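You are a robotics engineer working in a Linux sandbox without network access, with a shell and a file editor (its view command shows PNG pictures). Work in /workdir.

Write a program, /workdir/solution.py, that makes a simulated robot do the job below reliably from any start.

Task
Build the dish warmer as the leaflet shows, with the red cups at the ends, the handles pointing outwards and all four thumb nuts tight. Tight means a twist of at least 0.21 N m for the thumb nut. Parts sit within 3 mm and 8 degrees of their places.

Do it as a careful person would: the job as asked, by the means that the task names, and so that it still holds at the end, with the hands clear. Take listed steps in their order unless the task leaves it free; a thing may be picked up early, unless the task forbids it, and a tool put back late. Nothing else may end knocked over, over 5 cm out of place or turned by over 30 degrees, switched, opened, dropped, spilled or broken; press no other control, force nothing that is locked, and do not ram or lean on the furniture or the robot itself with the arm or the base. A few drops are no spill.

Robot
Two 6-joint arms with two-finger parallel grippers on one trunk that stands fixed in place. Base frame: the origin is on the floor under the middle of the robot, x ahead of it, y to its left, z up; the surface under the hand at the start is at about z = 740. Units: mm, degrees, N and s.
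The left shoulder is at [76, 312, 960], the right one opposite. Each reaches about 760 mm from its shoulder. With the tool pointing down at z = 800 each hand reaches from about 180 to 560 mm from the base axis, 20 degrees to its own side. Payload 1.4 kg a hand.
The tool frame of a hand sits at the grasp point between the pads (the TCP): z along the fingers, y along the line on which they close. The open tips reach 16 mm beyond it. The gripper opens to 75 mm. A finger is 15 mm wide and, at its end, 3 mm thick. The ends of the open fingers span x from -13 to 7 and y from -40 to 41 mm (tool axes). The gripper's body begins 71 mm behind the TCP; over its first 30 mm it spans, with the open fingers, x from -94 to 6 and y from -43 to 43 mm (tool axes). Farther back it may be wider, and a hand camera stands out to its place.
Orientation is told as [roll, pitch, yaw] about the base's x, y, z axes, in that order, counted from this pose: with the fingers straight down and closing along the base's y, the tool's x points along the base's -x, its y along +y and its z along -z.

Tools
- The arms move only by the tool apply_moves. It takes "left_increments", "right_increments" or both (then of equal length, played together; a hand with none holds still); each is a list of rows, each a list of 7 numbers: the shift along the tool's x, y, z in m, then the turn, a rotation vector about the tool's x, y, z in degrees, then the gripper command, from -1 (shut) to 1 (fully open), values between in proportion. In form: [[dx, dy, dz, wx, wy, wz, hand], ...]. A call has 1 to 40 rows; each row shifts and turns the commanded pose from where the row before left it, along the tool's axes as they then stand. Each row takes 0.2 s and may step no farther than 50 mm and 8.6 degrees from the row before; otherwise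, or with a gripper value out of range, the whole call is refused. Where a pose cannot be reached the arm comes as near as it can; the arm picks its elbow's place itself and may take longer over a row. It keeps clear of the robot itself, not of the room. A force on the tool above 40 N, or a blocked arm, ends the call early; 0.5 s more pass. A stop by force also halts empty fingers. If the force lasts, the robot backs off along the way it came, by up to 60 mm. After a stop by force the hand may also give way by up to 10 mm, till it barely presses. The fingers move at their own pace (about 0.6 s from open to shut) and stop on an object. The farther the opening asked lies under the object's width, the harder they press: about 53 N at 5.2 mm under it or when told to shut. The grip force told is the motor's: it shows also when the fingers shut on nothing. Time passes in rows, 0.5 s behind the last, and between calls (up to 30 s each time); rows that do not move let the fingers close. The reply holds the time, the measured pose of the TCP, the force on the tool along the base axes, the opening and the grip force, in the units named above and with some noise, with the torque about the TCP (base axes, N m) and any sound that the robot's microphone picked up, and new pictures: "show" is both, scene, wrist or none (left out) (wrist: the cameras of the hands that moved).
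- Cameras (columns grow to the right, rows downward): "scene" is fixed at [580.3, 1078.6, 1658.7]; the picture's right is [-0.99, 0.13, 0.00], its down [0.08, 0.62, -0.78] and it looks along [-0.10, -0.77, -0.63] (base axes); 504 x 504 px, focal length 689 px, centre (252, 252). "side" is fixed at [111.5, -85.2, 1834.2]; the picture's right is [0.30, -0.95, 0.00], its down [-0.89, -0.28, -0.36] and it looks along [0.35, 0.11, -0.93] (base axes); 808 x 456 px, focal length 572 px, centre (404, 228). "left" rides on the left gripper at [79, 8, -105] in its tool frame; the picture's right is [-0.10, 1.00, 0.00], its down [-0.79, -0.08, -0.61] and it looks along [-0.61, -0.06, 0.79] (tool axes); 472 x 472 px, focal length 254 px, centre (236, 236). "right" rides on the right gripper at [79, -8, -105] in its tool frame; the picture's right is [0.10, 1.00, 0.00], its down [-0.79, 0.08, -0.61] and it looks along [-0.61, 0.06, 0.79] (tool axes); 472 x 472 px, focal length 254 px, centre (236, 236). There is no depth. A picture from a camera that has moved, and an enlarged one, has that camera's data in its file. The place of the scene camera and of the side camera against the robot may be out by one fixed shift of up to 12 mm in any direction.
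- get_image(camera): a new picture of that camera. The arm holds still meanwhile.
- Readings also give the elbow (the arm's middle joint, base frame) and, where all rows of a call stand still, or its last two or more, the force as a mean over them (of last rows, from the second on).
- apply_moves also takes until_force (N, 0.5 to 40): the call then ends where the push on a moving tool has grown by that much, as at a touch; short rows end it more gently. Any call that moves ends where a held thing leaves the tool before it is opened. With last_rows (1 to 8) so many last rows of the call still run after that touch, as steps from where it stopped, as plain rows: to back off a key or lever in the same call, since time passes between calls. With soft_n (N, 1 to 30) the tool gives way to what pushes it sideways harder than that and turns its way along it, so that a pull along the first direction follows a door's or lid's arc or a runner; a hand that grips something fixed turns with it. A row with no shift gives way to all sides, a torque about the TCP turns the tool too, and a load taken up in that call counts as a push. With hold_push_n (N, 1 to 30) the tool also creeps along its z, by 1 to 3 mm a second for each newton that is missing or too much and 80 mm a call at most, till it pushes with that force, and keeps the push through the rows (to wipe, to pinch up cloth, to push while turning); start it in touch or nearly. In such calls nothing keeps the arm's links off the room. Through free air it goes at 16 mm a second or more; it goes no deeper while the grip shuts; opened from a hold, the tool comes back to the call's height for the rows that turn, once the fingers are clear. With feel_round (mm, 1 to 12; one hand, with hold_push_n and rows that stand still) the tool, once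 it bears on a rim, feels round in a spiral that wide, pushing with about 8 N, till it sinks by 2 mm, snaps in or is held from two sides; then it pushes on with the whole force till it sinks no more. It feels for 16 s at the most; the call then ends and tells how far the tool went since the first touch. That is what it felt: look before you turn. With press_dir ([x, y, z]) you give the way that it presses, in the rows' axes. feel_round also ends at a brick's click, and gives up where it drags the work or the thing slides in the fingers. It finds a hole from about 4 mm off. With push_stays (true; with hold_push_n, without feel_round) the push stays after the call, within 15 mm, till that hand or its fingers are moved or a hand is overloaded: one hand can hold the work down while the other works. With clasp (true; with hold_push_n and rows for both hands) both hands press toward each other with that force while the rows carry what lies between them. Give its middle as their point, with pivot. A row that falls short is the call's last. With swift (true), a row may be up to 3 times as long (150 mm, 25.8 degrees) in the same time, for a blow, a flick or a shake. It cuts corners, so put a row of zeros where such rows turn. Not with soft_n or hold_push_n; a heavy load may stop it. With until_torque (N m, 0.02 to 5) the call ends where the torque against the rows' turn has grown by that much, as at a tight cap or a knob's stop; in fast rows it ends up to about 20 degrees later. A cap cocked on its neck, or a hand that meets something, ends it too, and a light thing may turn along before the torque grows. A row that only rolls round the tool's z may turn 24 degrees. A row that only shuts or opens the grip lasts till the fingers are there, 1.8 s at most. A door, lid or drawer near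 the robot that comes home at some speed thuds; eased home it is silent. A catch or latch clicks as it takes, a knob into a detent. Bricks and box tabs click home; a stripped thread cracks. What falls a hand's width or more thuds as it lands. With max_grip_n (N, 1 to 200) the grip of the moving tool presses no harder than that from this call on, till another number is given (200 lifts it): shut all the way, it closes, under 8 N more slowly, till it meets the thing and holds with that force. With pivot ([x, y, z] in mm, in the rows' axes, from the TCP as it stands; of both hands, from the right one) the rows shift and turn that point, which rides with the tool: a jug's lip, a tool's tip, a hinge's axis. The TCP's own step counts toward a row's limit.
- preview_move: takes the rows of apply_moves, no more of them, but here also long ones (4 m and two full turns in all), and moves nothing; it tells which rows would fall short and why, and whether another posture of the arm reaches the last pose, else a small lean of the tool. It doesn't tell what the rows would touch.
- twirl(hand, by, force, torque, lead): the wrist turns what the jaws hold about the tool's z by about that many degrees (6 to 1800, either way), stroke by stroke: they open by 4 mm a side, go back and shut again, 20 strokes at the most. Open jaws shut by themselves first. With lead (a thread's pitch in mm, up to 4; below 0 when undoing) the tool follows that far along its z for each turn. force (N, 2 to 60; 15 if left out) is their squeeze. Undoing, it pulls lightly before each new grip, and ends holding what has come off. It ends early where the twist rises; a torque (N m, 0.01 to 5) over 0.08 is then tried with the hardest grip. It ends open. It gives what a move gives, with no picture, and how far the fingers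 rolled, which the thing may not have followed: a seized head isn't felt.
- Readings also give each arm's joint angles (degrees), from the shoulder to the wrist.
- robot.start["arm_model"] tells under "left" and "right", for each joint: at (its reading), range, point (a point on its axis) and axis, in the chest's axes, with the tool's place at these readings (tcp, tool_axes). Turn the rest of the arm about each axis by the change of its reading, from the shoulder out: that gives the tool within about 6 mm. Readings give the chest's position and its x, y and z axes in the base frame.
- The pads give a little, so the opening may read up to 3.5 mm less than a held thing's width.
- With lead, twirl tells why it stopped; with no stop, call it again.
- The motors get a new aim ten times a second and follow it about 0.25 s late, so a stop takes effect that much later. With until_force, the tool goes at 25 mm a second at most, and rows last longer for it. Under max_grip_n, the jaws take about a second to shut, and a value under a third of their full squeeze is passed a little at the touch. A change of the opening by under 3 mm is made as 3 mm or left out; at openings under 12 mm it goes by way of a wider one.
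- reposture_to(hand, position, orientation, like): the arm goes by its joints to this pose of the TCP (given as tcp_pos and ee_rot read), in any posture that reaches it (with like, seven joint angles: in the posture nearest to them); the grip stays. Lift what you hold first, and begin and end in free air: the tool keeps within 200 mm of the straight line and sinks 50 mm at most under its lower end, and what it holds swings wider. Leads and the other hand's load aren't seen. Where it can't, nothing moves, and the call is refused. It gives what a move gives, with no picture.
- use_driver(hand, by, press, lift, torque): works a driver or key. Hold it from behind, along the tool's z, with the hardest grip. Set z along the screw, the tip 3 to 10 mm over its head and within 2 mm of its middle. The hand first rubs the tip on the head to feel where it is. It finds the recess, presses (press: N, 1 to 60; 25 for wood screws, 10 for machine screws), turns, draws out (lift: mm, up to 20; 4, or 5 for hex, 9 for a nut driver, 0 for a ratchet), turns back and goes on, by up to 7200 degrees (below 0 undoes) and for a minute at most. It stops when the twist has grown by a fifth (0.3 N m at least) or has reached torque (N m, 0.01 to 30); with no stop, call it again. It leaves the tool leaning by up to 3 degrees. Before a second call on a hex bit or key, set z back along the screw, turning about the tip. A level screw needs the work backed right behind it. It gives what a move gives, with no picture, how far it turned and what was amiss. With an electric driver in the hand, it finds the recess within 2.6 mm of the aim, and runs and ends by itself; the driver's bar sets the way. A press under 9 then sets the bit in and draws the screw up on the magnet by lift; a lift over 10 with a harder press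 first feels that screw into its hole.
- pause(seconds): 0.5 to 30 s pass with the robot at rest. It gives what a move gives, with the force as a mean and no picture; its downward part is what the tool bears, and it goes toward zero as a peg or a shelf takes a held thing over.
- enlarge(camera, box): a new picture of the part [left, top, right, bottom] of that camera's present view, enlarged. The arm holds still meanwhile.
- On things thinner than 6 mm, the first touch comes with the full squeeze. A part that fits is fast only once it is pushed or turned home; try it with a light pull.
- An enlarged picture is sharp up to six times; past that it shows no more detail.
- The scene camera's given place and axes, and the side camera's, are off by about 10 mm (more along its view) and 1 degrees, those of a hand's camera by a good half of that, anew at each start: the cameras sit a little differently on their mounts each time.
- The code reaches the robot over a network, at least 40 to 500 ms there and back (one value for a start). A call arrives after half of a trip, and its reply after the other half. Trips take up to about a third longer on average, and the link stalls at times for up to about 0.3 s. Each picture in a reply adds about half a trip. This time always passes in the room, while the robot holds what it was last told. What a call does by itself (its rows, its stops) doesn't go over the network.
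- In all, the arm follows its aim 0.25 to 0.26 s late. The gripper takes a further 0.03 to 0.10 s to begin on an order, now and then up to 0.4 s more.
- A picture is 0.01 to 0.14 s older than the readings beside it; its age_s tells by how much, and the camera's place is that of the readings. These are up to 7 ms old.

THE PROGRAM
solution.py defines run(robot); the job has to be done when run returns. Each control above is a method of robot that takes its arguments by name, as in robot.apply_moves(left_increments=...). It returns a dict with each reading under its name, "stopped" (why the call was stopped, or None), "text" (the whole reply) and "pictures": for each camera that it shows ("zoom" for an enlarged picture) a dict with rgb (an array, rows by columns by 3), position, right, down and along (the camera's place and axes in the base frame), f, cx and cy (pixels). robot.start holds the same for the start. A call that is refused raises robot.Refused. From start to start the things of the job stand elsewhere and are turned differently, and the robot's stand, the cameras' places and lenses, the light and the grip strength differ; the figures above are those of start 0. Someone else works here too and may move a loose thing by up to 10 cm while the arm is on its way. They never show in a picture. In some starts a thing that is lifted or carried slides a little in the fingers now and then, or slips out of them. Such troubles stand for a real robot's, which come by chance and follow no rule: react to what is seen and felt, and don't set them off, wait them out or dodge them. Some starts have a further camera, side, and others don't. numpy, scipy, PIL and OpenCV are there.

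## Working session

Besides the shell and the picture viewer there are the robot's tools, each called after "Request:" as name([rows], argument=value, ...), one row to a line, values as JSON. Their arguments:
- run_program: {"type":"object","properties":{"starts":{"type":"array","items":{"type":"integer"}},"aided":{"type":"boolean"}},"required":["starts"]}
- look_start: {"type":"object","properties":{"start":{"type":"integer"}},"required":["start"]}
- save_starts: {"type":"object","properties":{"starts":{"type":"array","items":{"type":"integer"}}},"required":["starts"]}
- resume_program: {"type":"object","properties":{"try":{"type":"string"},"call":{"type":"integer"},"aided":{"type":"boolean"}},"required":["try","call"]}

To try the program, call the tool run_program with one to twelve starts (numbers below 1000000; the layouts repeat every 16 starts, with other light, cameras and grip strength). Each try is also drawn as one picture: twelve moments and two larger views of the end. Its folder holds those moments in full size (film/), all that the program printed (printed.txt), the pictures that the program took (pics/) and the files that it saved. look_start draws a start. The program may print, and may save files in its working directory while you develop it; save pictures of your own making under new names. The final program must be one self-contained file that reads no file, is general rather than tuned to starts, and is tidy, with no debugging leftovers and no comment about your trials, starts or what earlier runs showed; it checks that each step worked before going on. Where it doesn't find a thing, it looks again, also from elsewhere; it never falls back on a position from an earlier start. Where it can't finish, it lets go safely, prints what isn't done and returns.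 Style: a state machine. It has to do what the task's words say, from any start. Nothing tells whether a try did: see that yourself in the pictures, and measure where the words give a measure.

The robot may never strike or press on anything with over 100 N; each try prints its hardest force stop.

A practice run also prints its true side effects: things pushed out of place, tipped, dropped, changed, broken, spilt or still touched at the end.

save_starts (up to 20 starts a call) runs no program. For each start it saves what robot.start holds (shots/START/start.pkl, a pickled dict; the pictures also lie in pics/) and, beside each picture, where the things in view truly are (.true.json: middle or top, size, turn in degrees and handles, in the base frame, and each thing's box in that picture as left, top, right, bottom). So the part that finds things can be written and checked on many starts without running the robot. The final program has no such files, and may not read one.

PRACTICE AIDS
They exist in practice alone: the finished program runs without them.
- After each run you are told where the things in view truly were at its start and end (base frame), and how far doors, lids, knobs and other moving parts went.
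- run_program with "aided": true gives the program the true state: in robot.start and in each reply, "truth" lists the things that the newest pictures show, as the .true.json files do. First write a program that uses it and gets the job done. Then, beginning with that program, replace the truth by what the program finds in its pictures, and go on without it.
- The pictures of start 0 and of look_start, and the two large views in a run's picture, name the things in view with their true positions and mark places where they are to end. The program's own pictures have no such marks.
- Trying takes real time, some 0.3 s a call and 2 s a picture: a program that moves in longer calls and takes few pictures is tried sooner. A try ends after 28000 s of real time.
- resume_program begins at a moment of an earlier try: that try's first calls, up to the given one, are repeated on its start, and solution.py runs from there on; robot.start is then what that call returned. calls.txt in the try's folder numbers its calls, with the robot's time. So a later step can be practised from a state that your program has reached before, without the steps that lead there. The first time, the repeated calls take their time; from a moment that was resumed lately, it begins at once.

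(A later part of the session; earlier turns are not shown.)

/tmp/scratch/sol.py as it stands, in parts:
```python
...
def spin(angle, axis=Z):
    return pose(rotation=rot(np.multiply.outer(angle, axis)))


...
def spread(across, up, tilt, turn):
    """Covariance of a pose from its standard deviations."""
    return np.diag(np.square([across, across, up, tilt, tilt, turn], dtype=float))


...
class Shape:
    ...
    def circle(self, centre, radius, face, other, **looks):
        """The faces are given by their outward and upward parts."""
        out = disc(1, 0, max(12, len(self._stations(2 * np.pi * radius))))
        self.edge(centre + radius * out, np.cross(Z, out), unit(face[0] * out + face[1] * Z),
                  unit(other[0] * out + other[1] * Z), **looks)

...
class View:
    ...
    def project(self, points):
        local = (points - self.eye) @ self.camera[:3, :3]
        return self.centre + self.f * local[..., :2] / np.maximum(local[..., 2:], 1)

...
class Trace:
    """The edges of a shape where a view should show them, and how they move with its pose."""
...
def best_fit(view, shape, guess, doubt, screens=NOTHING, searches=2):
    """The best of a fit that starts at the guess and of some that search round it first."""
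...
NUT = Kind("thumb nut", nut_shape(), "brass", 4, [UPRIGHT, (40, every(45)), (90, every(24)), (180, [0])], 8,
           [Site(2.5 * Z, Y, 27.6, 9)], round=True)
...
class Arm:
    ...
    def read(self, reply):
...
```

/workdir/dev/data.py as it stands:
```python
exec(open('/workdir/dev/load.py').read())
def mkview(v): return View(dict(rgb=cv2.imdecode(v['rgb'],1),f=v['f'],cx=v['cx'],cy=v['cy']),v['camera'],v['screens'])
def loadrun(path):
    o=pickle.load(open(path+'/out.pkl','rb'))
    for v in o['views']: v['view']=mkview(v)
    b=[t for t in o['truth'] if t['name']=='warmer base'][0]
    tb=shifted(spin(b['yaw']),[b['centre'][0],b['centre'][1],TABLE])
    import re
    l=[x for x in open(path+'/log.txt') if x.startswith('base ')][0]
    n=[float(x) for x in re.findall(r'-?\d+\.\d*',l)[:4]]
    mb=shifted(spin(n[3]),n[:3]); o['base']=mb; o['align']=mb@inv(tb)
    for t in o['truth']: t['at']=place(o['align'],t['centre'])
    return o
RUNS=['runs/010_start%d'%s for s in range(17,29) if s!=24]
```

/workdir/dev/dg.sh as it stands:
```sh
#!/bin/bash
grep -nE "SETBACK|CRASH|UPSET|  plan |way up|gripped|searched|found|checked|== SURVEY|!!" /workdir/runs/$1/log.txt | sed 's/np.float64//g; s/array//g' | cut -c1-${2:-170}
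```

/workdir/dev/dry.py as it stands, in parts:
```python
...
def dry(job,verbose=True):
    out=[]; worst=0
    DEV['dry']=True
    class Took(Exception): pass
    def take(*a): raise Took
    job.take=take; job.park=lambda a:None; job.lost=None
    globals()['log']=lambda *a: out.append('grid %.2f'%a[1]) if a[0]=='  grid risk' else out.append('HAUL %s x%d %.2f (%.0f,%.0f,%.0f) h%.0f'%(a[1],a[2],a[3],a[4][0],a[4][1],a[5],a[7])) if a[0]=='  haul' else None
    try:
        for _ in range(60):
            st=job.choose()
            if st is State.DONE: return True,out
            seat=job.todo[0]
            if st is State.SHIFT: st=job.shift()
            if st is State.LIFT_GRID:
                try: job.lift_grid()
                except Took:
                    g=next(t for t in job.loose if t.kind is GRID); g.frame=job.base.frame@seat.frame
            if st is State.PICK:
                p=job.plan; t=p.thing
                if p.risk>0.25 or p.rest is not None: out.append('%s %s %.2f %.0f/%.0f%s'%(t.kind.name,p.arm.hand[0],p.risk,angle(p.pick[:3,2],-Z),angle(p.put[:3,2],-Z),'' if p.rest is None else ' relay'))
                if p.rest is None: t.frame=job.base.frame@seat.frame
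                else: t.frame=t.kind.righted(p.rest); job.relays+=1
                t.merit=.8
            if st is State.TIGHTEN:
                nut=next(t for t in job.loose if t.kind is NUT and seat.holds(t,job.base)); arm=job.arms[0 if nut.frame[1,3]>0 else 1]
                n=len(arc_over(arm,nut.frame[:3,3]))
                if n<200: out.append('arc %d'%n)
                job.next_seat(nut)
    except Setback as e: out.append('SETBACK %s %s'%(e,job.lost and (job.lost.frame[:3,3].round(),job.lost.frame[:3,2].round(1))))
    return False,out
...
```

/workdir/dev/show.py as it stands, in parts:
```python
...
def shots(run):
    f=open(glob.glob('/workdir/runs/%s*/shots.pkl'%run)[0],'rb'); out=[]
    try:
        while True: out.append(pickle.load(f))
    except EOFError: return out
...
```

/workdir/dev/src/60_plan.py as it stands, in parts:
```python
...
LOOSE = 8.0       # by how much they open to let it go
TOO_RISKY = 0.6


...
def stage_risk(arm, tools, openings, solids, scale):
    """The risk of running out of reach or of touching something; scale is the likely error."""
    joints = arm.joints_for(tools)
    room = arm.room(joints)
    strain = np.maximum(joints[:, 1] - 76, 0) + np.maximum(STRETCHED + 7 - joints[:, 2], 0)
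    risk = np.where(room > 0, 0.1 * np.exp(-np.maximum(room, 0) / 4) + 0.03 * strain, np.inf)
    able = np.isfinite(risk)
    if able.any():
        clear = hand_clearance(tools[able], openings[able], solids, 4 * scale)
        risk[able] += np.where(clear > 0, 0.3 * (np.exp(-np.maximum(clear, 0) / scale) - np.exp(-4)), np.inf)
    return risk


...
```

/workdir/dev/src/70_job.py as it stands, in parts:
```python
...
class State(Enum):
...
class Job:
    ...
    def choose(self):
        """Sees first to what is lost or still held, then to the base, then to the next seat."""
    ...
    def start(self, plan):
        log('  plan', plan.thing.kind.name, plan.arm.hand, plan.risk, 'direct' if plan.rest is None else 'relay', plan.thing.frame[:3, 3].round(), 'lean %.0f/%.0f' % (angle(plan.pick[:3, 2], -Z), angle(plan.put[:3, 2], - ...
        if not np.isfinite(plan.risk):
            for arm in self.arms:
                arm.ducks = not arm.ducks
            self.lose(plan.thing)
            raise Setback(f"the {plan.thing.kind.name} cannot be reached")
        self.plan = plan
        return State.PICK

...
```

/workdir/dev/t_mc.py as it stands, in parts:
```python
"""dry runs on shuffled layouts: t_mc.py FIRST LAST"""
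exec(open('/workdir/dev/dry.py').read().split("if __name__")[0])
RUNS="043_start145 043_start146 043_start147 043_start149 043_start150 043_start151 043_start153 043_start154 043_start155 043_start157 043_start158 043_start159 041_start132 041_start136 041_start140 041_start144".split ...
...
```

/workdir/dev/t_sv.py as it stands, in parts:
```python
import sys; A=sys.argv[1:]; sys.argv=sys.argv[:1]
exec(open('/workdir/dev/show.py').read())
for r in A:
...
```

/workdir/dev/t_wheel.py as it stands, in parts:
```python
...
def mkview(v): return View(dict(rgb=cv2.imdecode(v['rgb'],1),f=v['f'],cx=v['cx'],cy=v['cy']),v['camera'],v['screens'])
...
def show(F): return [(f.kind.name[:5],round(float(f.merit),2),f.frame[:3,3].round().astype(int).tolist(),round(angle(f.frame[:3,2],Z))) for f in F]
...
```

View /tmp/v.png

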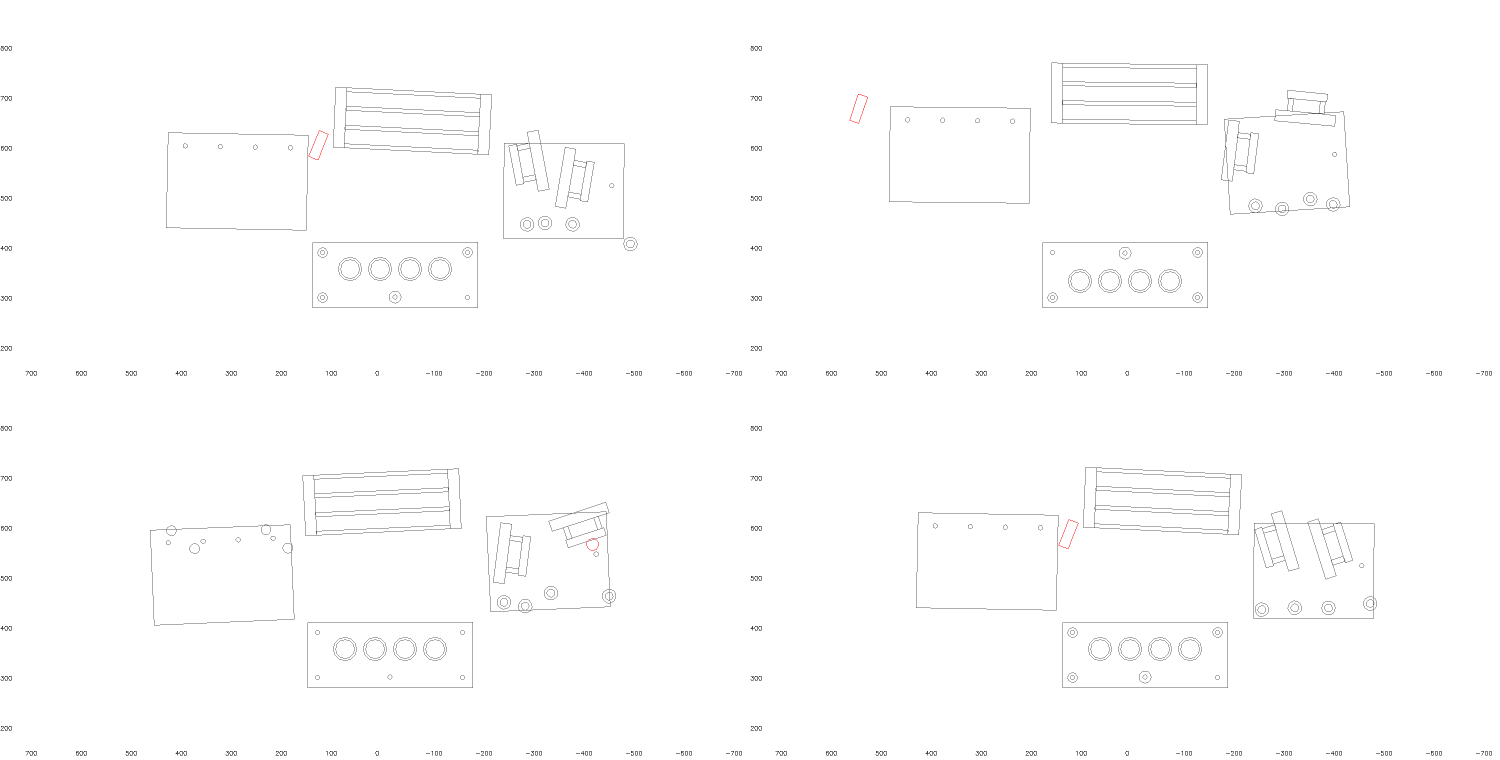

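```bash
cd /workdir; ls runs/049_start154/state* | tail -2; tail -2 runs/049_start154/calls.txt; python3 - <<'EOF'
import re
p='dev/src/60_plan.py'; s=open(p).read()
s=s.replace("""TOO_RISKY = 0.6
""","""GRAZE = 4.0       # by how much they may push past something if there is no other way
TOO_RISKY = 0.6
""",1)
s=s.replace("""        risk[able] += np.where(clear > 0, 0.3 * (np.exp(-np.maximum(clear, 0) / scale) - np.exp(-4)), np.inf)
""","""        near = 0.3 * (np.exp(-np.maximum(clear, 0) / scale) - np.exp(-4))
        risk[able] += np.select([clear > 0, clear > -GRAZE], [near, 2 - clear], np.inf)
""",1)
open(p,'w').write(s)
p='dev/src/70_job.py'; s=open(p).read()
s=s.replace("""        if not np.isfinite(plan.risk):
            for arm in self.arms:
                arm.ducks""","""        if plan.risk > 2 + 3 * self.setbacks:
            for arm in self.arms:
                arm.ducks""",1)
open(p,'w').write(s)
p='dev/dry.py'; s=open(p).read()
s=s.replace("""            st=job.choose()
            if st is State.DONE""","""            try: st=job.choose()
            except Setback:
                job.setbacks+=1; out.append('(retry)')
                if job.setbacks>4: raise
                job.loose.append(job.lost); job.lost=None; continue
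            if st is State.DONE""",1)
open(p,'w').write(s)
EOF
ls runs/049_start154/state* | tail -1 | sed 's#^#/workdir/#' > dev/resume.txt; cat dev/resume.txt; dev/build.sh 99
nohup nice python3 dev/t_mc.py l 16 25 38 40 47 58 0 1 2 3 4 5 > /tmp/mc1.txt 2>&1 &
```

```text
runs/049_start154/state0680.pkl
runs/049_start154/state0756.pkl
755 1544.1 s apply_moves
756 1546.0 s apply_moves
/workdir/runs/049_start154/state0756.pkl
2542 solution.py
```

Request:
resume_program(try="049_start154", call=756)

```text
start 154: the program ran to its end; ended at 1997 s after 172 calls; force stops 0; side effects: none; picture: runs/050_start154/film.png
truly, at the start (base frame, mm): warmer base middle [497.0, 0.0, 792.0], turned -91.0 degrees; top grid middle [651.0, -14.0, 746.0], turned -94.0 degrees; candle cup middle [348.0, 285.0, 750.0], turned 8.0 degrees; tea light middle [536.0, 440.0, 756.0], turned -90.0 degrees; candle cup middle [458.0, 408.0, 758.0], turned 91.0 degrees; tea light middle [563.0, 373.0, 756.0], turned -84.0 degrees; candle cup middle [420.0, 212.0, 755.0], turned 172.0 degrees; tea light middle [536.0, 300.0, 756.0], turned -90.0 degrees; candle cup middle [464.0, 300.0, 758.0], turned -90.0 degrees; tea light middle [536.0, 230.0, 756.0], turned -90.0 degrees; china pillar middle [611.0, 416.0, 775.0], turned 119.0 degrees; china pillar middle [661.0, 365.0, 749.0], turned 88.0 degrees; china pillar middle [614.0, 301.0, 775.0], turned 84.0 degrees; china pillar middle [669.0, 227.0, 749.0], turned -84.0 degrees; wooden handle middle [542.0, -234.0, 756.0], turned 87.0 degrees; wooden handle middle [558.0, -328.0, 756.0], turned -90.0 degrees
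truly, at the end (base frame, mm): warmer base middle [356.0, 0.0, 792.0], turned -91.0 degrees; top grid middle [356.0, 0.0, 815.0], turned -90.0 degrees; candle cup middle [367.0, -90.0, 764.0], turned 67.0 degrees; tea light middle [369.0, -30.0, 774.0], turned -4.0 degrees; candle cup middle [369.0, 30.0, 764.0], turned 42.0 degrees; tea light middle [367.0, -90.0, 774.0], turned -161.0 degrees; candle cup middle [368.0, -30.0, 764.0], turned 17.0 degrees; tea light middle [368.0, 91.0, 774.0], turned -109.0 degrees; candle cup middle [369.0, 91.0, 764.0], turned 56.0 degrees; tea light middle [370.0, 30.0, 774.0], turned -127.0 degrees; china pillar middle [312.0, 145.0, 781.0], turned -5.0 degrees; china pillar middle [311.0, -144.0, 781.0], turned 105.0 degrees; china pillar middle [403.0, 144.0, 781.0], turned 136.0 degrees; china pillar middle [399.0, -145.0, 781.0], turned -52.0 degrees; wooden handle middle [358.0, 165.0, 829.0], turned 89.0 degrees; wooden handle middle [355.0, -165.0, 829.0], turned -91.0 degrees
Not done: thumb nut
```

```bash
cd /workdir; dev/dg.sh 050_start154 200 | head -90; cut -c1-420 /tmp/mc1.txt
```

```text
2:  plan thumb nut right 0.24 direct [ 363. -394.  754.] lean 37/53 put [ 393. -155.  857.]
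7:    way up thumb nut own 0.80 50 other 0.64 39
10:    gripped [26.2] 27.60
35:  checked thumb nut True [ 0.09 -1.92  8.16 -0.38 -0.1   0.  ]
103:  plan thumb nut right 0.70 relay [ 275. -394.  747.] lean 37/53 put [480.  18. 761.]
107:    way up thumb nut own 0.69 52 other 0.73 62
108:SETBACK the thumb nut lies the other way up
112:  plan thumb nut right 0.07 direct [ 273. -393.  747.] lean 8/8 put [ 303. -147.  861.]
116:    way up thumb nut own 0.62 61 other 0.72 74
117:SETBACK the thumb nut lies the other way up
121:  plan thumb nut right 0.84 relay [ 273. -393.  747.] lean 38/53 put [ 345. -252.  761.]
125:    way up thumb nut own 0.56 40 other 0.66 56
126:SETBACK the thumb nut lies the other way up
130:  plan thumb nut right 0.20 direct [ 273. -394.  747.] lean 8/7 put [ 301. -146.  861.]
134:    way up thumb nut own 0.58 58 other 0.70 68
135:SETBACK the thumb nut lies the other way up
139:  plan thumb nut right 1.08 relay [ 273. -393.  747.] lean 37/53 put [480.  18. 761.]
143:    way up thumb nut own 0.69 48 other 0.75 66
144:SETBACK the thumb nut lies the other way up
148:  plan thumb nut right 0.36 direct [ 273. -393.  747.] lean 8/7 put [ 303. -146.  861.]
152:    way up thumb nut own 0.47 48 other 0.53 54
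153:SETBACK the thumb nut is not where it was
160:  searched thumb nut [((0.58), ([ 273., -392.,  751.]), 36)]
161:SETBACK an arm has fallen short of its way
165:SETBACK no thumb nut is in sight
171:  searched thumb nut []
174:  searched thumb nut []
177:  searched thumb nut []
180:  searched thumb nut [((0.62), ([ 274., -387.,  750.]), 179)]
182:  plan thumb nut right 1.24 relay [ 274. -387.  747.] lean 38/54 put [ 347. -252.  761.]
186:    way up thumb nut own 0.74 53 other 0.77 65
187:SETBACK the thumb nut lies the other way up
16 OK 78s HAUL base x2 0.14 (350,-40,-90) h8; tea light l 0.32 30/30; snuffer r 0.34 37/33 relay; pillar l 0.44 38/38 relay; (retry); pillar l 3.16 27/23 relay; grid inf; HAUL grid x2 0.58 (575,-60,89) h8; grid 0.34
25 OK 89s HAUL base x2 0.22 (350,-10,-90) h40; tea light l 0.27 30/30; tea light l 0.35 37/38; snuffer r 0.50 15/0 relay; snuffer r 0.41 37/52; pillar l 0.28 38/53; (retry); pillar l 3.14 27/23 relay; grid inf; HAUL grid x2 0.58 (575,-60,89) h8; grid 0.35; handle r 0.26 30/30
38 OK 73s HAUL base x2 0.29 (350,0,90) h40; tea light l 0.27 30/30; tea light l 0.27 30/30; tea light l 0.27 30/30; tea light l 0.27 30/30; pillar l 0.29 45/45; (retry); pillar l 3.71 40/52; grid inf; HAUL grid x1 0.53 (597,-4,90) h3; grid 0.41; handle r 0.54 23/22 relay; handle r 0.46 23/23; handle r 0.63 38/38 relay
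40 OK 81s HAUL base x2 0.22 (350,-20,-90) h40; tea light l 0.26 22/22; tea light l 0.42 38/38; snuffer r 0.35 37/33 relay; pillar l 0.42 45/30 relay; (retry); pillar l 3.20 27/23 relay; grid inf; HAUL grid x2 0.58 (575,-60,89) h8; grid 0.35
47 OK 85s HAUL base x2 0.13 (350,-30,-90) h8; (retry); snuffer r 3.01 52/33 relay; grid inf; HAUL grid x2 0.55 (574,-18,91) h8; grid 0.33; handle r 0.43 38/38 relay
58 OK 81s HAUL base x2 0.14 (350,-40,-90) h8; tea light l 0.27 30/30; tea light l 0.31 30/30; snuffer r 0.36 45/26 relay; pillar l 0.43 38/38 relay; (retry); pillar l 2.82 21/15 relay; grid inf; HAUL grid x2 0.58 (575,-60,89) h8; grid 0.34
0 OK 17s red cup l 0.01 0/0 relay; HAUL base x2 0.22 (340,0,-90) h40; tea light l 0.27 30/30; pillar l 0.39 45/45 relay; grid inf; HAUL grid x1 0.19 (520,-170,90) h3; grid 0.37; handle r 0.43 30/30
1 OK 18s HAUL base x2 0.13 (350,0,-90) h8; pillar l 0.33 38/53; pillar l 0.37 45/30 relay; grid inf; HAUL grid x2 0.55 (571,-7,88) h8; grid 0.32; handle r 0.28 30/30
2 OK 16s red cup l 0.02 0/0 relay; HAUL base x2 0.22 (330,-10,-90) h40; tea light l 0.26 22/22; tea light l 0.27 30/30; pillar l 0.43 45/45 relay; grid inf; HAUL grid x1 0.19 (520,-170,90) h3; grid 0.38; handle r 0.40 30/30
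3 OK 15s HAUL base x2 0.19 (330,0,-90) h40; tea light l 0.27 30/30; grid inf; HAUL grid x2 0.64 (569,-142,90) h8; grid 0.47; handle r 0.46 38/38 relay; handle r 0.26 30/30
4 OK 15s blue cup l 0.01 0/0 relay; HAUL base x2 0.21 (350,0,-90) h40; tea light l 0.27 22/22; pillar l 0.31 45/45 relay; grid inf; HAUL grid x2 0.70 (520,-50,90) h8; grid 0.28; handle r 0.30 22/23; handle r 0.29 30/30
5 OK 13s HAUL base x2 0.10 (350,-40,-90) h8; tea light l 0.26 23/22; grid inf; HAUL grid x2 0.71 (568,-49,92) h8; grid 0.33; handle r 0.40 38/38 relay
```

```bash
cd /workdir; sed -n 103,135p runs/050_start154/log.txt | grep -E "track|way up" | cut -c1-150; cat dev/show.py; sed -n 1,125p dev/src/35_find.py
```

```text
    track thumb nut sup 0.70 seen 1.00 ev 52 [-1.82  1.91  2.47  0.76  0.13  0.  ] #22
    way up thumb nut own 0.69 52 other 0.73 62
SETBACK the thumb nut lies the other way up
    track thumb nut sup 0.61 seen 1.00 ev 61 [-0.04 -0.87 -4.53 -0.98  0.01 -0.01] #23
    way up thumb nut own 0.62 61 other 0.72 74
SETBACK the thumb nut lies the other way up
    track thumb nut sup 0.56 seen 1.00 ev 40 [-0.47 -0.42  3.63  0.08 -0.09  0.  ] #24
    way up thumb nut own 0.56 40 other 0.66 56
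SETBACK the thumb nut lies the other way up
    track thumb nut sup 0.58 seen 1.00 ev 58 [-0.    0.57 -4.07 -0.43  0.69  0.  ] #25
    way up thumb nut own 0.58 58 other 0.70 68
SETBACK the thumb nut lies the other way up
"""show.py RUN n n n [scale] : overlays of logged shots"""
exec(open('/workdir/dev/data.py').read())
import sys,glob
def shots(run):
    f=open(glob.glob('/workdir/runs/%s*/shots.pkl'%run)[0],'rb'); out=[]
    try:
        while True: out.append(pickle.load(f))
    except EOFError: return out
KINDS={k.name:k for k in [BASE]+PARTS}
if __name__=='__main__' and len(sys.argv)>2:
    S=shots(sys.argv[1]); ims=[]; ns=[int(a) for a in sys.argv[2:] if '.' not in a]; sc=[float(a) for a in sys.argv[2:] if '.' in a] or [1.]
    for n in ns:
        s=S[n]; V=mkview(s); ims.append(overlay(V,[(KINDS[s['kind']].shape,s['frame'])] if s['kind'] else [],screens=s['more']))
    montage(ims,min(len(ims),3 if sc[0]>.8 else 4),labels=ns,scale=sc[0])


# ---------------------------------------------------------------- finding things

SLACK = spread(0.7, 0.7, 0.2, 0.2)    # how well the pose of a calibrated camera is known
EXACT = spread(0.1, 0.1, 0.02, 0.02)
ROUGH = spread(5, 3, 3, 3)            # between what was seen from afar and what is seen close by

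LEAFLET = hull(corners((750, -330, 0), (900, 330, 1000)))    # the room that it may take up


def lit_patches(shape, frame):
    """The patches of a shape that face the lamps, and their normals."""
    normals = shape.patches[1] @ frame[:3, :3].T
    return place(frame, shape.patches[0])[normals[:, 2] > 0.6], normals[normals[:, 2] > 0.6]


@dataclass(eq=False)
class Thing:
    """One thing: its pose, the covariance of that pose, and how well the pictures bear it out."""
    kind: Kind
    frame: np.ndarray
    doubt: np.ndarray = None
    merit: float = 0.0

    @property
    def solids(self):
        return self.kind.shape.solids_at(self.frame)

    @property
    def skin(self):
        return place(self.frame, self.kind.shape.skin)

    @property
    def toppled(self):
        """Whether it lies on its side or upside down, as it only does after a mishap."""
        return angle(self.frame[:3, 2], Z) > 60 and 90 not in self.kind.stands

    @property
    def stands(self):
        """The tilts at which it may be set down; a toppled thing is righted bit by bit."""
        return self.kind.stands + ((30, 90) if self.toppled else ())

    def move(self, motion):
        turn = np.kron(np.eye(2), motion[:3, :3])
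        self.frame, self.doubt = motion @ self.frame, turn @ self.doubt @ turn.T

    def fitted(self, view, screens, searches, more=0.0):
        doubt = self.doubt + about(view.eye, self.frame, SLACK) + more
        return best_fit(view, self.kind.shape, self.frame, doubt, screens, searches)

    def sighted(self, view, screens, searches):
        """Fits the thing in a view; the support is cut down where the colour is wrong."""
        fitted = self.fitted(view, screens, searches)
        points, normals = lit_patches(self.kind.shape, fitted.frame)
        points = points[(np.sum(normals * unit(view.eye - points), 1) > 0.2)
                        & view.inside(view.project(points))]
        points = points[::len(points) // 60 + 1]
        points = points[~hidden(points, view.eye, np.concatenate([view.screens, screens]))]
        if self.kind.weight:
            points = points[~hidden(points, view.eye, self.kind.shape.solids_at(fitted.frame), 1.3)]
        if len(points) > 5:
            share = sample(view.coloured(self.kind.colour), view.project(points)[None]).mean() / 255
            fitted.support *= min(1, 0.5 + share)
        return fitted

    def update(self, frame, blur):
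        gain = self.doubt @ np.linalg.inv(self.doubt + blur)
        self.frame = nudged(self.frame, gain @ gap(self.frame, frame))
        self.doubt = self.doubt - gain @ self.doubt

    def weigh(self, views, screens=NOTHING):
        """Refines the pose in all the views that show it, and notes how well they bear it out."""
        sums = np.array([0.2, 0.5])
        for view in views:
            if view.inside(view.project(self.skin)).any():
                fitted = self.sighted(view, screens, searches=1)
                if fitted.seen > 0.3:
                    sums += fitted.seen ** 2 * np.array([fitted.support, 1])
                    if fitted.support > 0.5:
                        self.update(fitted.frame, blur_of(fitted, view.eye, SLACK))
        self.merit = sums[0] / sums[1] - 0.06 * self.toppled

    def track(self, view, screens, drift, jump, least=0.48):
        """Follows the thing into a new view; it has drifted a little, or else it has jumped."""
        self.doubt = self.doubt + drift
        fitted = self.fitted(view, screens, 2)
        for more in (jump * spread(1, 1, 0, 0), jump):
            if fitted.support < 0.78:
                wider = self.fitted(view, screens, 3, more)
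                if wider.merit > fitted.merit + 0.03 and wider.evidence > fitted.evidence:
                    fitted = wider
        log('    track', self.kind.name, 'sup %.2f seen %.2f ev %.0f' % (fitted.support, fitted.seen, fitted.evidence), gap(self.frame, fitted.frame), shot(view, self.kind, fitted.frame, screens))  #dev
        if fitted.support < least or fitted.evidence < 15:
            return False
        step, blur = gap(self.frame, fitted.frame), blur_of(fitted, view.eye, EXACT)
        if step @ np.linalg.solve(self.doubt + blur, step) > 20:
            self.doubt = self.doubt + jump
        self.update(fitted.frame, blur)
        self.merit = fitted.support
        return True

    def turn_over(self, view, screens):
        """Takes the thing to lie the other way up if a close view shows that clearly; says if so."""
        own, other = (best_fit(view, self.kind.shape, frame, ROUGH, screens, 3)
                      for frame in (self.frame, self.frame @ spin(180, Y)))
        log('    way up', self.kind.name, 'own %.2f %.0f other %.2f %.0f' % (own.support, own.evidence, other.support, other.evidence))  #dev
        if other.support < 0.62 or other.support * other.evidence < 1.15 * own.support * own.evidence:
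            return False
        self.frame, self.merit = other.frame, other.support
        return True

    def overlaps(self, other):
        """Whether the two would have to go through one another."""
        if np.linalg.norm(gap(self.frame, other.frame)[:3]) > 250:
            return False
        if (self.kind in BOARDS) != (other.kind in BOARDS):
            return False
        return any((clearance(place(a.frame, a.kind.shape.core), 0, b.solids, 0, -np.inf) < -2.5).any()
                   for a, b in ((self, other), (other, self)))


def solids_of(things):
    return np.concatenate([NOTHING] + [thing.solids for thing in things])
```

```bash
cd /workdir; cat dev/src/30_view.py; grep -n -A22 "def nut_shape" dev/src/25_parts.py; grep -n -A16 "def round_shape" dev/src/25_parts.py; cat dev/t_flip2.py
```

```text
# ---------------------------------------------------------------- fitting shapes to pictures

RANDOM = np.random.default_rng(0)

# The range of each colour in log(red / green), log(blue / green) and log(green).
COLOURS = {
    "red": ((0.42, -0.52, 0), (3, 0.2, 6)),
    "blue": ((-0.9, -0.05, 0), (0.12, 3, 6)),
    "green": ((-0.9, -0.6, 0), (0.0, -0.12, 6)),
    "white": ((-0.12, -0.31, 4.6), (0.16, 0.1, 6)),
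    "black": ((-0.05, -0.36, 0), (0.26, 0.1, 4.75)),
    "brass": ((-0.1, -5, 0), (0.8, -0.82, 6)),
    "brown": ((0.46, -0.8, 0), (0.9, -0.3, 6)),
    "pale": ((0.03, -0.52, 4.4), (0.29, -0.25, 6)),
}


class View:
    """A picture, the pose of its camera and the solids known to block its sight."""

    def __init__(self, picture, camera, screens=NOTHING):
        self.rgb = np.ascontiguousarray(picture["rgb"], np.uint8)
        self.size = np.array(self.rgb.shape[1::-1])
        self.f, self.centre = picture["f"], np.array([picture["cx"], picture["cy"]]) - 0.5
        self.camera, self.screens = camera, screens
        self.suggestions, self._fields = {}, {}

    @cached_property
    def tone(self):
        return cv2.GaussianBlur(16 * np.sqrt(self.rgb.astype(np.float32) + 4), (0, 0), 0.8)

    @cached_property
    def halved(self):
        cx, cy = (self.centre + 0.5) / 2
        small = cv2.resize(self.rgb, None, fx=0.5, fy=0.5, interpolation=cv2.INTER_AREA)
        return View(dict(rgb=small, f=self.f / 2, cx=cx, cy=cy), self.camera, self.screens)

    @cached_property
    def hues(self):
        logs = np.log(cv2.GaussianBlur(self.rgb, (0, 0), 0.8).astype(np.float32) + 4)
        return cv2.transform(logs, np.array([[1.0, -1, 0], [0, -1, 1], [0, 1, 0]]))

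    def coloured(self, colour):
        return cv2.inRange(self.hues, *COLOURS[colour])

    @property
    def eye(self):
        return self.camera[:3, 3]

    def project(self, points):
        local = (points - self.eye) @ self.camera[:3, :3]
        return self.centre + self.f * local[..., :2] / np.maximum(local[..., 2:], 1)

    def ray(self, pixels):
        local = np.insert((pixels - self.centre) / self.f, 2, 1.0, axis=-1)
        return local @ self.camera[:3, :3].T

    def on_level(self, pixels, z):
        ray = self.ray(pixels)
        return self.eye + ray * (z - self.eye[2]) / np.minimum(ray[..., 2:], -1e-3)

    def inside(self, pixels, margin=3):
        return ((pixels >= margin) & (pixels < self.size - margin)).all(-1)

    def field(self, blur):
        """The direction of the sharp edges near each pixel, as a doubled angle."""
        if not self._fields:
            gx, gy = (cv2.Sobel(self.tone, -1, k, 1 - k) / 8 for k in (1, 0))
            xx, xy, yy = (np.einsum("ijk,ijk->ij", a, b) for a, b in ((gx, gx), (gx, gy), (gy, gy)))
            strength = np.sqrt(xx + yy)
            sharp = np.maximum(strength - cv2.GaussianBlur(strength, (0, 0), 2.5), 0)
            scale = sharp ** 2 / (sharp ** 2 + 1.5 ** 2) / (xx + yy + 1e-3)
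            self._fields[0] = np.dstack([(xx - yy) * scale, 2 * xy * scale])
        if blur not in self._fields:
            self._fields[blur] = cv2.GaussianBlur(self._fields[0], (0, 0), blur) * max(1, blur / 1.3)
        return self._fields[blur]


def sample(image, pixels):
    return cv2.remap(image, np.ascontiguousarray(pixels, np.float32), None, cv2.INTER_LINEAR)


class Trace:
    """The edges of a shape where a view should show them, and how they move with its pose."""

    def __init__(self, view, shape, frame, screens=NOTHING, most=None):
        points, tangents, bright, weight = shape.outline(frame, view.eye)
        keep = np.flatnonzero((weight > 0) & view.inside(view.project(points)))
        framed = weight[keep].sum() / max(weight.sum(), 1)
        if most and len(keep) > most:
            keep = keep[np.linspace(0, len(keep) - 1, most).astype(int)]
        if len(shape.solids) > 1:
            keep = keep[~hidden(points[keep], view.eye, shape.solids_at(frame), 1.3)]
        bare = max(len(keep), 1)
        keep = keep[~hidden(points[keep], view.eye, np.concatenate([view.screens, screens]))]
        self.seen = framed * len(keep) / bare
        self.view, self.keep, self.points, self.weight = view, keep, points[keep], weight[keep]
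        self.pixels = view.project(self.points)
        axes = view.camera[:3, :3].T
        depth = (self.points - view.eye) @ axes[2]
        slant = (self.pixels - view.centre) / view.f
        shift = (axes[:2] - slant[..., None] * axes[2]) * (view.f / depth)[:, None, None]
        lever = (self.points - frame[:3, 3])[:, None]
        self.motion = np.concatenate([shift, np.cross(lever, shift) * RAD], -1)
        self.along = unit(np.einsum("nij,nj->ni", shift, tangents[keep]))
        self.normal = self.along[:, ::-1] * [1, -1]
        self.across = np.einsum("ni,nij->nj", self.normal, self.motion)
        self.shading = np.sign(np.einsum("nj,nj->n", self.across[:, :3], bright[keep]))
        nx, ny = self.normal.T
        self.doubled = np.c_[nx * nx - ny * ny, 2 * nx * ny] * self.weight[:, None]

    def match(self, steps, blur):
        """How well the picture's edges agree with the trace after each of the steps."""
        moved = self.pixels + (steps @ self.motion.reshape(-1, 6).T).reshape(len(steps), -1, 2)
        found = sample(self.view.field(blur), moved)
        return found.reshape(len(steps), -1) @ self.doubled.ravel() / self.weight.sum()

    def peaks(self, reach):
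        """Offsets along the normals, and strengths, of the edges within reach of the trace."""
        offsets = np.arange(-reach - 1, reach + 1.1, 0.5)
        line = self.pixels[:, None] + offsets[:, None] * self.normal[:, None]
        tone = sum(sample(self.view.tone, line + k * self.along[:, None]) for k in (-1.5, 0, 1.5))
        slope = (tone[:, 2:] - tone[:, :-2]) / 3
        size = np.linalg.norm(slope, axis=2)
        before, here, after = size[:, :-2], size[:, 1:-1], size[:, 2:]
        peak = (here >= before) & (here > after)
        peak &= slope[:, 1:-1].sum(2) * self.shading[:, None] >= 0
        fine = 0.25 * (before - after) / np.minimum(before - 2 * here + after, -1e-6)
        strength = peak * here ** 2 / (here ** 2 + 4.0 ** 2)
        return offsets[2:-2] + fine.clip(-0.25, 0.25), strength


@dataclass
class Fit:
    frame: np.ndarray
    information: np.ndarray    # what the pictures alone tell about the pose
    support: float             # share of the visible edges that were found
    seen: float                # share of the edges that were visible
    evidence: float = 0.0      # how many edge points were found
    vagueness: float = 0.0     # by what share the thing's size may be out

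    @property
    def merit(self):
        return self.support * min(1, 0.5 + self.seen)


def search(view, shape, frame, doubt, screens):
    """Tries many poses within the doubt, ever closer round the best ones."""
    trace = Trace(view, shape, frame, screens, most=130)
    if len(trace.keep) < 8:
        return frame
    root = np.linalg.cholesky(doubt)
    stretch = trace.across @ root
    sizes, ways = np.linalg.eigh(stretch.T @ stretch / len(stretch))
    sizes, ways = np.sqrt(np.maximum(sizes, 1e-6)), root @ ways
    blurs = [b for b in (8, 5, 3, 2, 1.3) if b <= max(2, sizes.max() / 2)]
    count = int(np.clip(30 * np.prod(np.maximum(1, sizes / blurs[0])), 400, 4000))
    tries = RANDOM.normal(size=(count, 6)) * 1.2 * (sizes > 0.5)
    for blur in blurs:
        for _ in range(2):
            score = trace.match(tries @ ways.T, blur) - 0.004 * np.sum(tries ** 2, 1)
            best = tries[np.argsort(-score)[:25]]
            shake = RANDOM.normal(size=(250, 6)) * np.minimum(0.7 * blur / sizes, 0.5)
            tries = np.vstack([best, np.repeat(best, 10, 0) + shake * (sizes > 0.5)])
    return nudged(frame, ways @ best[0])


def fit(view, shape, guess, doubt, screens, frame):
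    """Draws a shape from a start near the guess onto the edges of a view."""
    prior = np.linalg.inv(doubt)
    for reach, widths in ((6, (2.5, 1.8, 1.3, 1.0)), (3, (1.0, 0.8, 0.7, 0.7))):
        trace = Trace(view, shape, frame, screens, most=900)
        if len(trace.keep) < 6:
            return Fit(guess, np.zeros((6, 6)), 0.0, 0.0)
        play = shape.tolerance * view.f / np.median(np.linalg.norm(trace.points - view.eye, axis=1))
        offsets, strength = trace.peaks(reach + round(2 * play))
        step, pull = np.zeros(6), gap(frame, guess)
        for width in np.hypot(widths, play):
            miss = offsets - (trace.across @ step)[:, None]
            share = strength * np.exp(-0.5 * (miss / width) ** 2)
            total = share.sum(1)
            trust = trace.weight * total / (total + 0.15) / (1 + width ** 2)
            target = (share * miss).sum(1) / (total + 1e-9)
            information = trace.across.T @ (trace.across * trust[:, None])
            step += np.linalg.solve(information + prior,
                                    trace.across.T @ (trust * target) + prior @ (pull - step))
        frame = nudged(frame, step)
    found = (strength * np.exp(-0.5 * miss ** 2 / (1.1 ** 2 + play ** 2))).max(1)
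    evidence = found @ trace.weight
    return Fit(frame, information, evidence / trace.weight.sum(), trace.seen, evidence,
               0.15 / np.linalg.norm(np.ptp(trace.points, axis=0) + 1))


def best_fit(view, shape, guess, doubt, screens=NOTHING, searches=2):
    """The best of a fit that starts at the guess and of some that search round it first."""
    starts = [guess] + [search(view, shape, guess, doubt, screens) for _ in range(searches)]
    if searches and view.f > 2 * np.linalg.norm(guess[:3, 3] - view.eye):
        starts.append(best_fit(view.halved, shape, guess, doubt, screens, searches).frame)
    fits = [fit(view, shape, guess, doubt, screens, start) for start in starts]
    return max(fits, key=lambda fitted: fitted.merit)


def about(eye, frame, slack):
    """The doubt about where a camera sees a thing, from the doubt about the camera's pose."""
    lever = np.eye(6)
    lever[:3, 3:] = np.cross(np.eye(3), frame[:3, 3] - eye).T * RAD
    return lever @ slack @ lever.T


def blur_of(fitted, eye, slack):
    """The doubt left by a fit: that of its edges, of the camera's pose and of the thing's size."""
    sight = np.r_[fitted.frame[:3, 3] - eye, 0, 0, 0] * fitted.vagueness
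    return (2 * np.linalg.inv(fitted.information + 1e-4 * np.eye(6))
            + about(eye, fitted.frame, slack) + np.outer(sight, sight))
45:def nut_shape():
46-    """A fluted disc on a boss; the origin lies at half its height."""
47-    shape = Shape(1.5)
48-    shape.circle(7 * Z, 13.3, UP, OUT)
49-    shape.circle(7 * Z, 4.1, UP, UP, weight=2)
50-    shape.circle(-2.1 * Z, 13.3, UNDER, OUT, weight=0.7)
51-    shape.circle(-7 * Z, 7.9, UNDER, OUT)
52-    shape.circle(-7 * Z, 4.1, UNDER, UNDER)
53-    shape.flank(-1 * Z, 13.8, 6, 13.8, weight=0.5)
54-    shape.drum(ORIGIN, 13.8, -2.1, 7)
55-    shape.drum(ORIGIN, 7.9, -7, -2.1)
56-    return shape
57-
58-
59-def snuffer_shape():
60-    """The origin lies where the straight foot goes over into the cone."""
61-    shape = Shape(1.5)
62-    shape.circle(-12 * Z, 12.0, UNDER, OUT)
63-    shape.circle(-12 * Z, 4.5, UNDER, UNDER)
64-    profile = [(-12, 12.0), (0, 12.0), (18, 4.0), (23, 5.5)]
65-    for (low, radius), (high, top_radius) in zip(profile, profile[1:]):
66-        shape.flank(low * Z, radius, high, top_radius)
67-    shape.circle(23 * Z, 5.5, (0.4, 1), (1, -0.3))
32:def round_shape(radius, height, holes=(0.0, 0.0)):
33-    """A drum about its middle, with holes in its top and bottom."""
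34-    shape = Shape(2.0)
35-    shape.grazing = min(shape.grazing, 2 / height)
36-    for hole, z, face in zip(holes, (height / 2, -height / 2), (UP, UNDER)):
37-        shape.circle(z * Z, radius, face, OUT)
38-        if hole:
39-            shape.circle(z * Z, hole, face, face)
40-    shape.flank(-height / 2 * Z, radius, height / 2, radius)
41-    shape.drum(ORIGIN, radius, -height / 2, height / 2)
42-    return shape
43-
44-
45-def nut_shape():
46-    """A fluted disc on a boss; the origin lies at half its height."""
47-    shape = Shape(1.5)
48-    shape.circle(7 * Z, 13.3, UP, OUT)
exec(open('/workdir/dev/st.py').read())
import json
exec(open('/workdir/dev/data.py').read().split('\n',1)[1]) if 0 else None
cases={762:((418-280,138),747),801:((418-280,708-560),846),844:((1266-1120,150),846),886:((135,975-840),846),924:((980-840,1255-1120),846),960:((1262-1120,975-840),750),816:((145,128),846),779:((699-560,412-280),846)}
for n,(px,z) in cases.items():
    p='/workdir/runs/045_start170/pics/%d_zoom'%n
    j=json.load(open(p+'.json')); rgb=cv2.imread(p+'.png')[...,::-1]
    V=View(dict(rgb=rgb,f=j['f'],cx=j['cx'],cy=j['cy']),read_camera(j))
    c=V.on_level(np.array(px)*rgb.shape[0]/280.,z)
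    out=[]
    for fr in (pose(c),pose(c)@spin(180,Y)):
        f=best_fit(V,NUT.shape,fr,spread(6,12,4,3),NOTHING,4); f=best_fit(V,NUT.shape,f.frame,ROUGH,NOTHING,3); out+=[f.support,f.evidence,f.support*f.evidence]
    print(n,np.round(out,2))
```

```bash
cd /workdir; cat > /tmp/t.py <<'EOF'
import sys; sys.argv=sys.argv[:1]
exec(open('/workdir/dev/show.py').read())
S=shots('050_start154'); ims=[]
for n in (22,23,24,25):
    s=S[n]; V=mkview(s); c=V.project(s['frame'][None,:3,3])[0].astype(int); h=70
    def crop(im): return cv2.resize(im[max(c[1]-h,0):c[1]+h,max(c[0]-h,0):c[0]+h],(420,420),interpolation=cv2.INTER_CUBIC)
    row=[crop(V.rgb)]
    for fr in (s['frame'],s['frame']@spin(180,Y)):
        f=best_fit(V,NUT.shape,fr,spread(5,3,3,3),s['more'],3); im=crop(V.rgb).copy(); T=Trace(V,NUT.shape,f.frame)
        for p in T.pixels: cv2.circle(im,tuple(((p-[max(c[0]-h,0),max(c[1]-h,0)]+.5)*3).astype(int)),1,(255,0,255),-1)
        cv2.putText(im,'%s %.2f %.0f z%.0f'%('up' if f.frame[2,2]>0 else 'down',f.support,f.evidence,f.frame[2,3]),(5,20),0,.7,(255,255,255),2); row.append(im)
    ims.append(np.vstack(row))
cv2.imwrite('/tmp/v.png',np.hstack(ims)[...,::-1])
EOF
python3 /tmp/t.py
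```

```text
(no output)
```

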